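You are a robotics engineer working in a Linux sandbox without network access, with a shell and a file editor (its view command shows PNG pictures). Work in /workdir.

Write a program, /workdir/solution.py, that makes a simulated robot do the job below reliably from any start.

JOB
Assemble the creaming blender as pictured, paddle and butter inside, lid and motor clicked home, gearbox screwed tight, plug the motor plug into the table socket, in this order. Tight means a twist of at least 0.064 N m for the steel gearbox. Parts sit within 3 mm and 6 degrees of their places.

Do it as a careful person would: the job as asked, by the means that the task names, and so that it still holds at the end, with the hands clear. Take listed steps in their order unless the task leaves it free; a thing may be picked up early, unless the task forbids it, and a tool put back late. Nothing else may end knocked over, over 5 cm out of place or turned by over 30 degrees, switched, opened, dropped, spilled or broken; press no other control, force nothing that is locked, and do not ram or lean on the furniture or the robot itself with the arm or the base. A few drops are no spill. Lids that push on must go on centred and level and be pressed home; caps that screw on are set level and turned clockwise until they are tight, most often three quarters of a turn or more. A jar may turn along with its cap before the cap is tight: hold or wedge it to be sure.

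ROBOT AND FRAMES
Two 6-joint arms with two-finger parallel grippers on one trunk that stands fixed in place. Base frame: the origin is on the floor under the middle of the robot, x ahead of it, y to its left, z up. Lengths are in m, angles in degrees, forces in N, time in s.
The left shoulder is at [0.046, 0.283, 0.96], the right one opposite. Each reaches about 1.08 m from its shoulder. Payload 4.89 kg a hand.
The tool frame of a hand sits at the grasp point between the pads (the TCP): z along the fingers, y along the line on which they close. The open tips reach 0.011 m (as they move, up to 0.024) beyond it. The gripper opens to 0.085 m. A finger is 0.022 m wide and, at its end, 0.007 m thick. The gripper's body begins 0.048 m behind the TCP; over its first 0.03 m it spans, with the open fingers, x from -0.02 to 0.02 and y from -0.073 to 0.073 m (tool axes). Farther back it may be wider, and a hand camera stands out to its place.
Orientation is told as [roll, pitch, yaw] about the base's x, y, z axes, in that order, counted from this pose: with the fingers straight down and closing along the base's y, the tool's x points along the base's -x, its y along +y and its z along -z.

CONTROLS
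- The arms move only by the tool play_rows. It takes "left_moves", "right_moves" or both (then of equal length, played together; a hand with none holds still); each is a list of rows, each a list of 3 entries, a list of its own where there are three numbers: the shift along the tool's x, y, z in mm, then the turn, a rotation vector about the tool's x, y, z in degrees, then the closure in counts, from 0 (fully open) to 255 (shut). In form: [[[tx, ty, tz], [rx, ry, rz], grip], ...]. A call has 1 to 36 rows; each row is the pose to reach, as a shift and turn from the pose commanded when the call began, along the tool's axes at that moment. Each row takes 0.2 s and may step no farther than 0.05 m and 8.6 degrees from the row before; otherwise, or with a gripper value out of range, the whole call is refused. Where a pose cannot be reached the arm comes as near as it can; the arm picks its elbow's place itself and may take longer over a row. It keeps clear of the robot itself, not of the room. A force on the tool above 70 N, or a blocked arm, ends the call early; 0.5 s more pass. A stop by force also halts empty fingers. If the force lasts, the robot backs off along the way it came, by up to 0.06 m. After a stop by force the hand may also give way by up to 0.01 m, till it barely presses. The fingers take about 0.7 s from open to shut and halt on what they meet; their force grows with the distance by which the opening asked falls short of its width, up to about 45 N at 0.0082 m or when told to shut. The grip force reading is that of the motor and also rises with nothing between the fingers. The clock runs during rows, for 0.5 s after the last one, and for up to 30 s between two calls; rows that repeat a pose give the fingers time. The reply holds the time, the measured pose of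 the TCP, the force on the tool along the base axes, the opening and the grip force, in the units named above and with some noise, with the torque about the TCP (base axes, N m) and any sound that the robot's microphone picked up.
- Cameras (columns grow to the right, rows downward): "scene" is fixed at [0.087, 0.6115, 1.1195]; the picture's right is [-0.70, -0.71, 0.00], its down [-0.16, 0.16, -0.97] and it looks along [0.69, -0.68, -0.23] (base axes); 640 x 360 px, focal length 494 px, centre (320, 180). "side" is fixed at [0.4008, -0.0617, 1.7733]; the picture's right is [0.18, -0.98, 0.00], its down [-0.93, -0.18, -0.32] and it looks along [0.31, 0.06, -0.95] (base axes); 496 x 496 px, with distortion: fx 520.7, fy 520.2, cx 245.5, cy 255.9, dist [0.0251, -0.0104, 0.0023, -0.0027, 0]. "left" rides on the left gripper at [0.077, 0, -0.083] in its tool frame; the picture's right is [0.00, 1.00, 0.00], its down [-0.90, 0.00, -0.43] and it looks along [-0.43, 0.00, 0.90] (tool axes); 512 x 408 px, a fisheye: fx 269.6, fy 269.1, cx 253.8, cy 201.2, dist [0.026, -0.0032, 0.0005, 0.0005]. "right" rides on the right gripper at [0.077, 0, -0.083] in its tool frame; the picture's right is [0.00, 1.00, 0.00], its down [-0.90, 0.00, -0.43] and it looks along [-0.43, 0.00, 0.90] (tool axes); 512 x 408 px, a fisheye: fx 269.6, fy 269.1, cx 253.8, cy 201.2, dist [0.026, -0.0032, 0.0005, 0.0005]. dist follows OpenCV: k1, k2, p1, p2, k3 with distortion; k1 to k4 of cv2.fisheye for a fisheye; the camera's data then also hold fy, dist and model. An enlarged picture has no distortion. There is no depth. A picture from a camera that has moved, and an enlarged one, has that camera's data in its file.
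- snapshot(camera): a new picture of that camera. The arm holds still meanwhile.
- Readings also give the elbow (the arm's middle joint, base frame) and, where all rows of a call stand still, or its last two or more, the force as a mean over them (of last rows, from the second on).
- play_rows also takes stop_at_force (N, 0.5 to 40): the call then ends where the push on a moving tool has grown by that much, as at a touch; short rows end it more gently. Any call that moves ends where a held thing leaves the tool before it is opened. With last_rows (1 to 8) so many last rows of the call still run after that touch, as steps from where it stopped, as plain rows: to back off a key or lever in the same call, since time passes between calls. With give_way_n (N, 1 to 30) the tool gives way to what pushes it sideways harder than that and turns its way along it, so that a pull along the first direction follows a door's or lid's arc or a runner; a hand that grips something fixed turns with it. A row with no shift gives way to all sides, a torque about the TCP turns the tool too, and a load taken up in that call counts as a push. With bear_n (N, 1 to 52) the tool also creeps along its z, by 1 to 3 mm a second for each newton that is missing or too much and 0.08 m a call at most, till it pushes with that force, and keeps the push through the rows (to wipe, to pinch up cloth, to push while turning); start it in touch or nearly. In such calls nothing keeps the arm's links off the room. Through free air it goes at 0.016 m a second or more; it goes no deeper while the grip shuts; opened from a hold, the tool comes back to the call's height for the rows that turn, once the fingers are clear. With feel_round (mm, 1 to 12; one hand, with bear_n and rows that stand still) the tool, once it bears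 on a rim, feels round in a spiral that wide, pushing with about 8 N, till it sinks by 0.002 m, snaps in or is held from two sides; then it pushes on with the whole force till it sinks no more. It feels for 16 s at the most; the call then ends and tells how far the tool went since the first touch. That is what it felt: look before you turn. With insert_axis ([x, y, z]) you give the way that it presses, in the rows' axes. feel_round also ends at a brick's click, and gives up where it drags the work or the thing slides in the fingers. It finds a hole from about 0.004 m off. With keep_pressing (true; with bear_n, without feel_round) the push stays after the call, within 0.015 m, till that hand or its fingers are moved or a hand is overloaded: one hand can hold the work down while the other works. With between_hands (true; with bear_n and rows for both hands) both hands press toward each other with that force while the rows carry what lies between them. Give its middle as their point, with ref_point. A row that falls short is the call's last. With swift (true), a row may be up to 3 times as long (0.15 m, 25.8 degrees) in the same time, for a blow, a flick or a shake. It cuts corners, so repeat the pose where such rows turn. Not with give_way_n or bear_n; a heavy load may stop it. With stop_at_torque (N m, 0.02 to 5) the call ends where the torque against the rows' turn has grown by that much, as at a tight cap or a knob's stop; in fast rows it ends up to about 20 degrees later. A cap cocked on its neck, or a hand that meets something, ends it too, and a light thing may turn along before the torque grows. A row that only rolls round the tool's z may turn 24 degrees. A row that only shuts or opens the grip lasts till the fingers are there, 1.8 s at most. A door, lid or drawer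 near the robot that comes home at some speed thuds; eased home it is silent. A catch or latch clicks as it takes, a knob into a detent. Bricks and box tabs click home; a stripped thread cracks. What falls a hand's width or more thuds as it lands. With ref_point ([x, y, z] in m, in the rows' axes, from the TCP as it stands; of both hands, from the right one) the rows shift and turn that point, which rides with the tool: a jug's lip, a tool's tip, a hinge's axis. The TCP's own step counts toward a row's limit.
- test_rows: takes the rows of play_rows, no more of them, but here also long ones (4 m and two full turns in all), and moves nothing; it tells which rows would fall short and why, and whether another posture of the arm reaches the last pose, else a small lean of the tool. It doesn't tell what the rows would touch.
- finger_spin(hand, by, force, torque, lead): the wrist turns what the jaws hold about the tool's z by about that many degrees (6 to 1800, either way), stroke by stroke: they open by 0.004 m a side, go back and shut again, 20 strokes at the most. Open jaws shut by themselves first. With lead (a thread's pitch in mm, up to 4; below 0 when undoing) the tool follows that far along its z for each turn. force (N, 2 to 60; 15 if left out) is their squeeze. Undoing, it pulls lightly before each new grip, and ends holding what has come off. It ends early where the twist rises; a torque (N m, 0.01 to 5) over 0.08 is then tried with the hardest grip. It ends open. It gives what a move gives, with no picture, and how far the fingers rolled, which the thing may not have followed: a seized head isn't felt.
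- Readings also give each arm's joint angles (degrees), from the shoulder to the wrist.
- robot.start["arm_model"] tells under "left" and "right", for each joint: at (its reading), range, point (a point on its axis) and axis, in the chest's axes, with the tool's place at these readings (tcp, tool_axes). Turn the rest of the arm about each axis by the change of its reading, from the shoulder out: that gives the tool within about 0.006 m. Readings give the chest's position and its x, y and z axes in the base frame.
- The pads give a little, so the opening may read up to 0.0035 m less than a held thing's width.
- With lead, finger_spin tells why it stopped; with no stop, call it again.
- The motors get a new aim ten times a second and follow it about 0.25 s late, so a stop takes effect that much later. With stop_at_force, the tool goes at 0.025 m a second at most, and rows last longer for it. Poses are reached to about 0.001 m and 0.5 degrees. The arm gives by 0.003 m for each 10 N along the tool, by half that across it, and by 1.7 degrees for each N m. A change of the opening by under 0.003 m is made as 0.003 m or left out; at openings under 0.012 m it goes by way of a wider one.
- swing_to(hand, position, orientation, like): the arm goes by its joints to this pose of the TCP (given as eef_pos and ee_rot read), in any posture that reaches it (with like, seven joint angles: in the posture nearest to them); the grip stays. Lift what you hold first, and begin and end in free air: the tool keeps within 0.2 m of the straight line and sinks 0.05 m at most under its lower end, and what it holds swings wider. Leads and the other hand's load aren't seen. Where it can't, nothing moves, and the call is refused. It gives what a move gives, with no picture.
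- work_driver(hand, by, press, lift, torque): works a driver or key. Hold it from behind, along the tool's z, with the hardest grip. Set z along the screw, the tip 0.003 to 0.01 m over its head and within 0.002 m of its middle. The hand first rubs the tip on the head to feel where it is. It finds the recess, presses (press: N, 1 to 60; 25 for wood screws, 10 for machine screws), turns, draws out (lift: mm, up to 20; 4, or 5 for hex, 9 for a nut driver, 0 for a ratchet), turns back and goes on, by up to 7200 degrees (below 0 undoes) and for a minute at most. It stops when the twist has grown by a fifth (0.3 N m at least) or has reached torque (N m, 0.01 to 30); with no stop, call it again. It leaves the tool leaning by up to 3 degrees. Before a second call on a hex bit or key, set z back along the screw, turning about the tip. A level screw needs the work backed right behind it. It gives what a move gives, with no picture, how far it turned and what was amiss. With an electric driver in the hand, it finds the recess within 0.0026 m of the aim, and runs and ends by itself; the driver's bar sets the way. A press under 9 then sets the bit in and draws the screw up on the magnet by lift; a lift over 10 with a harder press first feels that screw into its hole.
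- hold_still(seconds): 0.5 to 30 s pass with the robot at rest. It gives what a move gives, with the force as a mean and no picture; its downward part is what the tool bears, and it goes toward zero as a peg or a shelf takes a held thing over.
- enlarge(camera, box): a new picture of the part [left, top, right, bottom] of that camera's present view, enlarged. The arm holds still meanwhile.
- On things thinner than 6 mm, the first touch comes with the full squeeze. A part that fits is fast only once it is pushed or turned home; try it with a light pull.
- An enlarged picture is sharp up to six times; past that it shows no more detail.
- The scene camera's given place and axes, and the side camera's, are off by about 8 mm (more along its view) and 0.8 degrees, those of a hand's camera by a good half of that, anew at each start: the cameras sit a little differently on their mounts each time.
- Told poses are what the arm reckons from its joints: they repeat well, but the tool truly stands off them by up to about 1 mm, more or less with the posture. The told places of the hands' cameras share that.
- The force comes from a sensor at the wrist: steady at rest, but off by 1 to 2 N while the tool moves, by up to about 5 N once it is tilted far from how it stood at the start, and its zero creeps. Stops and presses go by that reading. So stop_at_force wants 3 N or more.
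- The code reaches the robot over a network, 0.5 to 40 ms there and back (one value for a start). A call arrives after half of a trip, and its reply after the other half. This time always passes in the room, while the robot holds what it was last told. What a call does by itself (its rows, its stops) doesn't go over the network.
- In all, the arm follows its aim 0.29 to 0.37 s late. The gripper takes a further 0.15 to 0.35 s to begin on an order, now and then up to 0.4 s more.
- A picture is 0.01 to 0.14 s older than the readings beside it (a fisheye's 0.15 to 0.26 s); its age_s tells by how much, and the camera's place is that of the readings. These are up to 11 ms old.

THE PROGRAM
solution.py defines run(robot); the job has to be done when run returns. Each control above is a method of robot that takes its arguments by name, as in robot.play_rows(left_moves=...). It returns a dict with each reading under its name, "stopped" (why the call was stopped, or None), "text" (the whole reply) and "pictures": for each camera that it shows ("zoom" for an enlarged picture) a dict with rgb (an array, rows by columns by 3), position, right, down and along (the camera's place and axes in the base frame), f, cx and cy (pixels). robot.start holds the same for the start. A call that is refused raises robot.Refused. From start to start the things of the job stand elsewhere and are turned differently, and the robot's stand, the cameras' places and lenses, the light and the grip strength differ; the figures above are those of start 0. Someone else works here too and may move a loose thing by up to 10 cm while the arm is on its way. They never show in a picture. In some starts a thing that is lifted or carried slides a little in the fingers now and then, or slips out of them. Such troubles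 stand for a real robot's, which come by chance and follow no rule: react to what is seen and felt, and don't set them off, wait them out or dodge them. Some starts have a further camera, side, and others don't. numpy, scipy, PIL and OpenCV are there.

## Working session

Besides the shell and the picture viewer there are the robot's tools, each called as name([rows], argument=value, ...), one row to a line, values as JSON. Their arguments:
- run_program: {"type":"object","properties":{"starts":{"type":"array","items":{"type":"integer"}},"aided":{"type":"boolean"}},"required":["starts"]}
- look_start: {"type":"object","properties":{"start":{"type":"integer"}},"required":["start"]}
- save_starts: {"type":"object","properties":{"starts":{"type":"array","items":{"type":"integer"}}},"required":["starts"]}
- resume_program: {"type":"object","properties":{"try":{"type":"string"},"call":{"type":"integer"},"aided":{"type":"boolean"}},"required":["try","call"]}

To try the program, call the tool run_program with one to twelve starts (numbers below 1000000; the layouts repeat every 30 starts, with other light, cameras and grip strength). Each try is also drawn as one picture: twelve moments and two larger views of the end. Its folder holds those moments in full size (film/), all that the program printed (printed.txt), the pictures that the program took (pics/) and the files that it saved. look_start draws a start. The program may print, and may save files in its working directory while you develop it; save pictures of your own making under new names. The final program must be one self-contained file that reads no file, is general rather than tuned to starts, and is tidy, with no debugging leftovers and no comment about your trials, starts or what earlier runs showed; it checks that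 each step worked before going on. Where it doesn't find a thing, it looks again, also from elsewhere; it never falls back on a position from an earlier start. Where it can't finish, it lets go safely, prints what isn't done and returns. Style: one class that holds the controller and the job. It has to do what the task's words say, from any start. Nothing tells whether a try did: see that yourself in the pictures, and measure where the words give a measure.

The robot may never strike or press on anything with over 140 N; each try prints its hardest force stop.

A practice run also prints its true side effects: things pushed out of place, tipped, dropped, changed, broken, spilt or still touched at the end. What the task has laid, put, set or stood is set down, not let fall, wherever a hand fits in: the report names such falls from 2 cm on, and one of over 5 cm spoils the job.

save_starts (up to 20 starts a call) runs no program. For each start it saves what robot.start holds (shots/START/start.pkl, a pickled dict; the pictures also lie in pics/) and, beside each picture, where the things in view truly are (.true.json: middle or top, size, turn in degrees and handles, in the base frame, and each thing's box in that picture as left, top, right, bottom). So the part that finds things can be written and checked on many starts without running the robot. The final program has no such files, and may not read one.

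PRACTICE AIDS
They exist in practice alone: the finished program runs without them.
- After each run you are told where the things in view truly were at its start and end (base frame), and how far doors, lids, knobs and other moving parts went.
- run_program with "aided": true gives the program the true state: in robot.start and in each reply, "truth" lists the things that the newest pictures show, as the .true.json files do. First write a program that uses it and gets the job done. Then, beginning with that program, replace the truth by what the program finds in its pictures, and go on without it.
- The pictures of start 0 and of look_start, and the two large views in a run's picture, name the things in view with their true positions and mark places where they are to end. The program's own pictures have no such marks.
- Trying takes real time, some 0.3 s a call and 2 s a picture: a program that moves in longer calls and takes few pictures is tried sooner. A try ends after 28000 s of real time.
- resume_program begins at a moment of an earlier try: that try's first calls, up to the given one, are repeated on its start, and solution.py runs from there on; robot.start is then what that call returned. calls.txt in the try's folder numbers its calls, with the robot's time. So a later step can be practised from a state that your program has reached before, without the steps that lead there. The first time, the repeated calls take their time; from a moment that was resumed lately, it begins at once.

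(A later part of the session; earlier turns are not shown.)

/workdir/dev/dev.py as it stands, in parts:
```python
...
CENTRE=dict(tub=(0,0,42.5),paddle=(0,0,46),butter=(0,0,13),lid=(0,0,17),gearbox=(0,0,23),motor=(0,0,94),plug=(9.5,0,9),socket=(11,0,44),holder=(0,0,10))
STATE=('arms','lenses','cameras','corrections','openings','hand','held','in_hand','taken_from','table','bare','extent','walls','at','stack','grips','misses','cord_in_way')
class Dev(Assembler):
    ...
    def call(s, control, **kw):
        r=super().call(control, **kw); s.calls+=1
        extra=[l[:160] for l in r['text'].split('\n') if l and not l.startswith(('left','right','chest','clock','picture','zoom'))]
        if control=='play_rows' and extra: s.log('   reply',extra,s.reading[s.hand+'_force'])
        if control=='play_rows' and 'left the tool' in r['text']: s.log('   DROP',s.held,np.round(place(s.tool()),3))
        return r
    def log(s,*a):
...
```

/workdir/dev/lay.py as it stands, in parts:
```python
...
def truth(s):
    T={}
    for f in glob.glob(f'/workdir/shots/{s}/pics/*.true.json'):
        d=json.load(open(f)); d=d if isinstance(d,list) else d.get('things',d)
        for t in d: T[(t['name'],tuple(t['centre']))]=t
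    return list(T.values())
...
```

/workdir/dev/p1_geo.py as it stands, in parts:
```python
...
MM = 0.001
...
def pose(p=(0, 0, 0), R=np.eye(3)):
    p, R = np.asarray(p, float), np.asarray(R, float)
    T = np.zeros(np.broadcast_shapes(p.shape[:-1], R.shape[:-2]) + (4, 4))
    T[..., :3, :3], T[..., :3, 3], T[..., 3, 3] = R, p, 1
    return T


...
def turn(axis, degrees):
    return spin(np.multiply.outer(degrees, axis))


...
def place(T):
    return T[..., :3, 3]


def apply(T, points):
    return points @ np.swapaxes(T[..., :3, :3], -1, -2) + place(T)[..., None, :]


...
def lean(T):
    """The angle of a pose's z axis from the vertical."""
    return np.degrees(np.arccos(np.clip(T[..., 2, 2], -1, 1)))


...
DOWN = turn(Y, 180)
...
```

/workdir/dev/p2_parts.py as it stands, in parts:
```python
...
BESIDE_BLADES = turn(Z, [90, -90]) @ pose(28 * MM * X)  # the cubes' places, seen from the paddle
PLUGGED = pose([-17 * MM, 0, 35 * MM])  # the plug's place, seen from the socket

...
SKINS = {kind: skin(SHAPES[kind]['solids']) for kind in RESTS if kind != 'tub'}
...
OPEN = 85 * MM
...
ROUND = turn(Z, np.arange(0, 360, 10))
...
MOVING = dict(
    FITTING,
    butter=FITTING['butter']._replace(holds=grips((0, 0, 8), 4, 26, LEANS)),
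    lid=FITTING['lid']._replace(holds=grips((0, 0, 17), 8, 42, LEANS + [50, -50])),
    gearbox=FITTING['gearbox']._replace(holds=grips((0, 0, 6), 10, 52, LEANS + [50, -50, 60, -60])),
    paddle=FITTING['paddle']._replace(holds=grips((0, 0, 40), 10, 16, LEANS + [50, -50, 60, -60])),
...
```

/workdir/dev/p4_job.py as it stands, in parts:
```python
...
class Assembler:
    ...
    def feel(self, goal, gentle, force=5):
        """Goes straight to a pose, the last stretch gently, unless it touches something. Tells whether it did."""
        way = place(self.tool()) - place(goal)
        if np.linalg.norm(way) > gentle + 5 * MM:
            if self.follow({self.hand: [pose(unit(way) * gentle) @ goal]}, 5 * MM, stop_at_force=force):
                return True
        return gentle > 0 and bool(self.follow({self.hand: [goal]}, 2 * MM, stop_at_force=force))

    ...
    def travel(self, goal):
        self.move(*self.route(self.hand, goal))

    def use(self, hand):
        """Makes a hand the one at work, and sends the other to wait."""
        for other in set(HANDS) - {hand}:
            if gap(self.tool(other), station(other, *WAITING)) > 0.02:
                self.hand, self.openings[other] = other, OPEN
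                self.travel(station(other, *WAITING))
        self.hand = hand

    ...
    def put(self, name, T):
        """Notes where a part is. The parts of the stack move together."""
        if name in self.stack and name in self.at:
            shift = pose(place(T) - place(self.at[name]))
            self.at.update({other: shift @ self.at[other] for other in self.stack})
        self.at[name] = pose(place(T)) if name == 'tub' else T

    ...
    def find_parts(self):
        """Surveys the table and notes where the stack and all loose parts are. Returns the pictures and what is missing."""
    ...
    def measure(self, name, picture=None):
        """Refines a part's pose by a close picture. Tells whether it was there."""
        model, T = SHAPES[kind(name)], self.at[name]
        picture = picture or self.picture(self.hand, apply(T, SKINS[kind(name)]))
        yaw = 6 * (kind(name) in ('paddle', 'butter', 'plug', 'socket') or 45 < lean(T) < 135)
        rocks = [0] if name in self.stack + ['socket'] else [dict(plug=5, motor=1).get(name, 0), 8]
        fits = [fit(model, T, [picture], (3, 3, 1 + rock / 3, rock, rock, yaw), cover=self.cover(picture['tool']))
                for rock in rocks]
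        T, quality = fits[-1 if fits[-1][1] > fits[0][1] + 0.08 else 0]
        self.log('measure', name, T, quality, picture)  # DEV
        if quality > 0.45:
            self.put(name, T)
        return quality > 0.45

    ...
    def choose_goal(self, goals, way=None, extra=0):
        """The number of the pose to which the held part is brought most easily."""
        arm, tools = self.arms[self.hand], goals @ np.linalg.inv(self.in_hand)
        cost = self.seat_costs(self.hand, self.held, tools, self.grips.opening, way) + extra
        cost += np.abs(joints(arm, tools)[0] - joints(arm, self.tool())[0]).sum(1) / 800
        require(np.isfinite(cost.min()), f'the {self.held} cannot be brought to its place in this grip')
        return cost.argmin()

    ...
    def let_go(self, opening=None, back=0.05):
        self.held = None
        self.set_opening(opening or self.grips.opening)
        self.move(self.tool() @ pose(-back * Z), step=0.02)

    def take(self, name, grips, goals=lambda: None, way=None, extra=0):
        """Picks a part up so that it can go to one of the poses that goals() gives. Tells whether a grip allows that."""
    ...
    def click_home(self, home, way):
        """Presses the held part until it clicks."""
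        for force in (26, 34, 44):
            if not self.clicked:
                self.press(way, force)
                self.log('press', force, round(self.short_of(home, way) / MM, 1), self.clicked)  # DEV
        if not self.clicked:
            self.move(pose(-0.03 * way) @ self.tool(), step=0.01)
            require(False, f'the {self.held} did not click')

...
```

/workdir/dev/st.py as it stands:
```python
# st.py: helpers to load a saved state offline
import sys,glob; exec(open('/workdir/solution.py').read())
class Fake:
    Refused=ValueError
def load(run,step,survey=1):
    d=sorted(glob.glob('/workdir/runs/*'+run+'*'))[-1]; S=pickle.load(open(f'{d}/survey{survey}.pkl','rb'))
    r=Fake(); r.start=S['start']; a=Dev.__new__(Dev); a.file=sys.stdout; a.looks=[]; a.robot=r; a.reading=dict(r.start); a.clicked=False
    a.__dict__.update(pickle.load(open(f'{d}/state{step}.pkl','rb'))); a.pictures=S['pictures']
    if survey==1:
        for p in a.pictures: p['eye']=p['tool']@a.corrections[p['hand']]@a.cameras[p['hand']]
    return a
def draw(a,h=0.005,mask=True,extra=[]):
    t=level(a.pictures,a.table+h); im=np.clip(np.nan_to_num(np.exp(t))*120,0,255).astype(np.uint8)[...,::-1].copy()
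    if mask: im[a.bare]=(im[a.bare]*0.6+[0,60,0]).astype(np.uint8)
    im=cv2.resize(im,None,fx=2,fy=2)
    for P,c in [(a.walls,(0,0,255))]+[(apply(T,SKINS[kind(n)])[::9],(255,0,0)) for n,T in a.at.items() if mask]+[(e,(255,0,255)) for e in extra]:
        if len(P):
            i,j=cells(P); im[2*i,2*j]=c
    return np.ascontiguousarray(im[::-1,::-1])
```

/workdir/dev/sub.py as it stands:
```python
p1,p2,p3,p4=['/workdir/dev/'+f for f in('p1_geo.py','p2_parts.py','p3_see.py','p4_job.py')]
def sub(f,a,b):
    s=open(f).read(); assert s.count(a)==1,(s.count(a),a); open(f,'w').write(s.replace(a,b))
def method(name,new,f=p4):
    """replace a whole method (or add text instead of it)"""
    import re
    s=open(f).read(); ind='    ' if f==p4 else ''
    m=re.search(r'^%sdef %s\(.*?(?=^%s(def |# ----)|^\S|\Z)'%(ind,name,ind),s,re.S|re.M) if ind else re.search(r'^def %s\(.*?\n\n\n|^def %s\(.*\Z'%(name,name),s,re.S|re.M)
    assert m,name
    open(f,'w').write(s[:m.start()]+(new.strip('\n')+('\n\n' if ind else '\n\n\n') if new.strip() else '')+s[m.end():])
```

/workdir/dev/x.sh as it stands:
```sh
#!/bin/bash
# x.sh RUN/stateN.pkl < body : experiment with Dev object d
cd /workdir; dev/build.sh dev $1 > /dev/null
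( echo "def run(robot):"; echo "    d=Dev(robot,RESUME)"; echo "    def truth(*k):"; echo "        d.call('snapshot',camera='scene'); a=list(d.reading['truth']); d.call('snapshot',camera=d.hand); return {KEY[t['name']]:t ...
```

```bash
cd /workdir; for r in runs/01[14578]*; do grep -B1 "went since" $r/log.txt | sed -E "s/.*touch (plug|motor) (.*)/\1 \2/; s/.*first touch: //; s/'[^]]*\]/ /" | tr '\n' ' ' | sed "s/^/${r: -2} /; s/\$/\n/"; done; cat > /tmp/x.py <<'E'
exec(open('/workdir/dev/st.py').read())
# error of plug (held) minus error of socket, per run, with first touch
import re
for r in sorted(glob.glob('/workdir/runs/01[458]*')):
    L=pickle.load(open(r+'/looks.pkl','rb')); log=open(r+'/log.txt').read()
    for m in re.finditer(r'#(\d+) \d+s touch plug (\S+)',log):
        c=int(m[1]); h=[l for l in L if l['call']<c and l['name']=='plug' and l['what']=='held'][-1]; s=[l for l in L if l['call']<c and l['name']=='socket'][-1]
        E=lambda l:(apply(l['T'],np.array([CENTRE[l['name']]])*MM)[0]-l['truth']['centre'])*1e3 if l['truth'] else np.zeros(3)*np.nan
        print(r[-2:],m[2],'plug',np.round(E(h),1),'sock',np.round(E(s),1),'diff',np.round(E(h)-E(s),1)[1:],s['call']==h['call'],'lean',round(180-lean(h['pic']['tool'])),'q %.2f'%h['q'])
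E
python3 /tmp/x.py
```

```text
69 plug 17.9 [0.0082, -0.0013, -0.0002]  [-5.8, 13.7, -1.4] 
72 motor 11.8 [-0.0003, 0.0003, 0.0001]  [-4.1, 0.0, 5.8] -- plug 17.4 [0.0078, -0.0004, 0.0008]  [-2.3, -0.5, -0.9] 
73 plug 14.0 [0.0069, -0.0006, 0.0006]  [-0.7, 1.7, -1.6] 
76 motor 11.7 [0.0006, -0.0002, -0.01]  [-0.1, 1.0, -1.4] 
77 plug 16.9 [0.0052, -0.0002, 0.0006]  [-2.1, 0.2, -0.4] 
81 motor 14.3 [-0.0002, 0.0002, -0.0095]  [-3.0, 0.5, 3.9] 
86 motor 10.8 [0.0003, -0.0005, -0.0001]  [4.7, 0.9, 5.4] 
87 plug 17.3 [0.0061, 0.0001, 0.0006]  [-2.4, -1.0, 0.2] 
88 plug 17.0 [0.0067, 0.0002, 0.0005]  [-1.7, -0.6, 0.0] 
67 13.2 plug [-0.3 -0.1 -0.3] sock [-1.   0.  -0.8] diff [-0.1  0.5] False lean 20 q 0.61
68 12.6 plug [ 0.9  0.7 -0.3] sock [0.3 0.6 0. ] diff [ 0.1 -0.3] False lean 20 q 0.63
69 17.6 plug [ 0.7 -0.2 -0.1] sock [ 0.1  0.  -0.3] diff [-0.2  0.2] False lean 18 q 0.58
69 17.9 plug [0.8 0.2 0.6] sock [ 0.1 -0.2 -0.5] diff [0.4 1. ] False lean 16 q 0.61
71 12.2 plug [ 0.3 -0.2 -1. ] sock [-0.3 -0.4 -0.8] diff [ 0.2 -0.2] False lean 20 q 0.66
72 17.4 plug [-0.7  0.1 -0.2] sock [-0.7  0.1 -1.3] diff [0.1 1.1] False lean 20 q 0.61
72 17.4 plug [-0.8  0.3 -0.3] sock [-0.8  0.1 -1.7] diff [0.1 1.4] False lean 18 q 0.58
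73 14.6 plug [-0.4 -0.8  0.2] sock [ 0.1 -0.4 -0.3] diff [-0.4  0.5] False lean 20 q 0.66
73 14.0 plug [ 0.2 -0.9 -0.1] sock [ 0.3 -0.5 -0.2] diff [-0.4  0.1] False lean 19 q 0.68
75 16.8 plug [ 0.6 -0.7 -0.4] sock [ 0.2 -0.7 -0.7] diff [-0.   0.3] False lean 20 q 0.68
75 12.0 plug [ 1.6 -0.1 -0. ] sock [ 0.3 -0.3  0.1] diff [ 0.2 -0.1] False lean 18 q 0.56
76 13.9 plug [ 0.3  0.4 -0.3] sock [ 0.4  0.7 -0.9] diff [-0.2  0.6] False lean 20 q 0.62
78 14.1 plug [-0.4  0.2 -0.3] sock [-0.1  0.  -1.3] diff [0.2 1. ] False lean 20 q 0.70
78 13.0 plug [-0.1 -0.1 -0.6] sock [-0.2 -0.  -1.1] diff [-0.1  0.5] False lean 19 q 0.67
79 17.3 plug [ 0.6 -1.  -0.4] sock [ 0.4 -1.  -0.6] diff [0.  0.1] False lean 20 q 0.64
79 12.5 plug [ 1.4 -0.8 -0.7] sock [ 0.5 -1.2 -0.6] diff [ 0.4 -0.1] False lean 19 q 0.60
80 13.4 plug [-0.1  0.2  0.1] sock [ 0.5  0.2 -0.9] diff [0.1 1. ] False lean 20 q 0.67
81 12.3 plug [ 0.8 -0.7 -1. ] sock [-0.5 -0.  -0.7] diff [-0.7 -0.3] False lean 20 q 0.64
82 12.7 plug [ 0.5  0.7 -0.7] sock [-0.1  0.1 -0.1] diff [ 0.6 -0.5] False lean 20 q 0.63
83 17.2 plug [0.2 0.2 0.3] sock [-0.4 -0.2 -0.3] diff [0.5 0.6] False lean 20 q 0.62
83 12.2 plug [ 0.4 -0.7 -1. ] sock [-0.4 -0.4 -0.4] diff [-0.3 -0.6] False lean 18 q 0.63
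84 12.2 plug [ 1.4 -1.  -0.6] sock [-0.1 -0.3 -0.5] diff [-0.7 -0.1] False lean 20 q 0.62
85 13.9 plug [-0.9 -0.  -0. ] sock [-0.1 -0.9 -0.1] diff [0.9 0.1] False lean 20 q 0.64
86 16.7 plug [1.5 0.7 1.1] sock [0.7 0.7 0.9] diff [-0.   0.1] False lean 20 q 0.70
86 13.1 plug [0.7 0.9 1. ] sock [1.  0.7 0.9] diff [0.2 0. ] False lean 19 q 0.75
87 17.5 plug [ 0.7 -0.3 -0. ] sock [ 0.3  0.3 -0.3] diff [-0.6  0.3] False lean 20 q 0.64
87 17.3 plug [ 0.4  0.3 -0.2] sock [ 0.6  0.3 -0.4] diff [0.  0.3] False lean 18 q 0.59
88 17.0 plug [ 0.4  0.6 -0.5] sock [-0.1  0.2 -1.2] diff [0.4 0.7] False lean 20 q 0.68
88 17.0 plug [ 0.5  0.2 -0.3] sock [-0.4  0.5 -1.2] diff [-0.3  1. ] False lean 19 q 0.69
89 17.7 plug [-0.9  0.8  0.2] sock [-0.6  0.1 -0.2] diff [0.6 0.4] False lean 20 q 0.67
89 12.8 plug [-0.2  0.   0.4] sock [-0.8  0.2 -0.2] diff [-0.2  0.6] False lean 19 q 0.63
```

```bash
cd /workdir; python3 - <<'E'
exec(open('/workdir/dev/sub.py').read())
sub(p2,"PLUGGED = pose([-17 * MM, 0, 35 * MM])","PLUGGED = pose([-17 * MM, 0, 35.5 * MM])")
sub(p4,"for force in (26, 34, 44):","for force in (26, 34, 44, 52):")
sub(p4,"""        if quality > 0.45:
            self.put(name, T)
        return quality > 0.45""","""        if quality > 0.37:
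            self.put(name, T)
        return quality > 0.37""")
s=open('/workdir/dev/dev.py').read()
s=s.replace("def run(robot):","""def topple(d,name,angle,xy,up=0):
    G=pose([*xy,d.table])@ROUND[::2]@turn(Y,angle)@turn(Z,90*(name=='paddle')); G[:,2,3]+=up+d.table-apply(G[0],SKINS[name])[:,2].min()
    g=MOVING[name]._replace(holds=MOVING[name].holds[3:])
    if name=='paddle': g=g._replace(turns=ROUND[[9,27]]); G=G
    assert d.take(name,g,lambda:G@(turn(Z,90) if name=='paddle' else pose()))
    T=G[d.choose_goal(G)]; aim=lambda h:pose(h*Z)@T@np.linalg.inv(d.in_hand)
    d.travel(aim(0.04)); d.feel(aim(0),0.01); d.put(name,T); d.let_go(OPEN,0.08)
def run(robot):""")
open('/workdir/dev/dev.py','w').write(s)
E
python3 -c "
import pickle
for k in (2,5,6): print(pickle.load(open(f'/workdir/runs/018_start82/state{k}.pkl','rb'))['calls'])"
dev/x.sh 018_start82/state5.pkl <<'E'
topple(d,'lid',112,(0.85,0.25))
d.call('hold_still',seconds=2); print(truth('lid'), d.calls)
d.at['lid']=pose([0.85,0.25,d.table]); d.find_parts(); print(d.at['lid'])
pickle.dump({**{k:getattr(d,k,None) for k in STATE if k!='grips'},'grips':None,'first_step':5,'calls':d.calls},open('state5.pkl','wb')); print(d.calls)
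T=d.at['lid']; d.use('left')
for tilt,up in((0,0.16),(35,0.12)):
    d.travel(pose(place(T)*[1,1,0]+[0,0,d.table+up])@turn(Y,-tilt)@DOWN@pose([0,0,0])); d.measure('lid')
E
```

```text
19
78
96
```

```bash
cd /workdir; wc -l dev/*.py; cat dev/build.sh; cat dev/x.sh
```

```text
    77 dev/base.py
    50 dev/cal.py
    21 dev/cam.py
    52 dev/dev.py
    12 dev/e1.py
    31 dev/e2.py
    29 dev/e3.py
    26 dev/e4.py
    22 dev/e5.py
    28 dev/e6.py
    46 dev/e7.py
    17 dev/e8.py
   104 dev/fit.py
    33 dev/kin.py
    21 dev/lay.py
    28 dev/lib.py
    15 dev/lk.py
    14 dev/m.py
    24 dev/mc.py
   688 dev/old_p4.py
   148 dev/p1_geo.py
   187 dev/p2_parts.py
   314 dev/p3_see.py
   882 dev/p4_job.py
    19 dev/st.py
    10 dev/sub.py
    20 dev/t1.py
    10 dev/t10.py
    11 dev/t2.py
    14 dev/t3.py
    17 dev/t4.py
    25 dev/t5.py
    12 dev/t6.py
    14 dev/t7.py
    13 dev/t8.py
    17 dev/t9.py
    30 dev/tune.py
  3081 total
#!/bin/bash
# build.sh dev [state.pkl|-] [last step]  |  build.sh final
cd /workdir/dev
if [ "$1" = final ]; then cat p1_geo.py p2_parts.py p3_see.py p4_job.py | grep -v '# DEV$' > ../solution.py
else r=None; [ -n "$2" ] && [ "$2" != - ] && r="'$(realpath ../runs/$2)'"; (cat p1_geo.py p2_parts.py p3_see.py p4_job.py dev.py; echo "RESUME=$r; LAST=${3:-99}") > ../solution.py; fi
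python3 -m py_compile ../solution.py && wc -l ../solution.py
#!/bin/bash
# x.sh RUN/stateN.pkl < body : experiment with Dev object d
cd /workdir; dev/build.sh dev $1 > /dev/null
( echo "def run(robot):"; echo "    d=Dev(robot,RESUME)"; echo "    def truth(*k):"; echo "        d.call('snapshot',camera='scene'); a=list(d.reading['truth']); d.call('snapshot',camera=d.hand); return {KEY[t['name']]:t for t in a+d.reading['truth'] if KEY.get(t['name']) in k}"; echo "    try:"; sed 's/^/        /'; echo "    finally: pickle.dump(d.looks,open('looks.pkl','wb'))" ) >> solution.py; python3 -m py_compile solution.py
```

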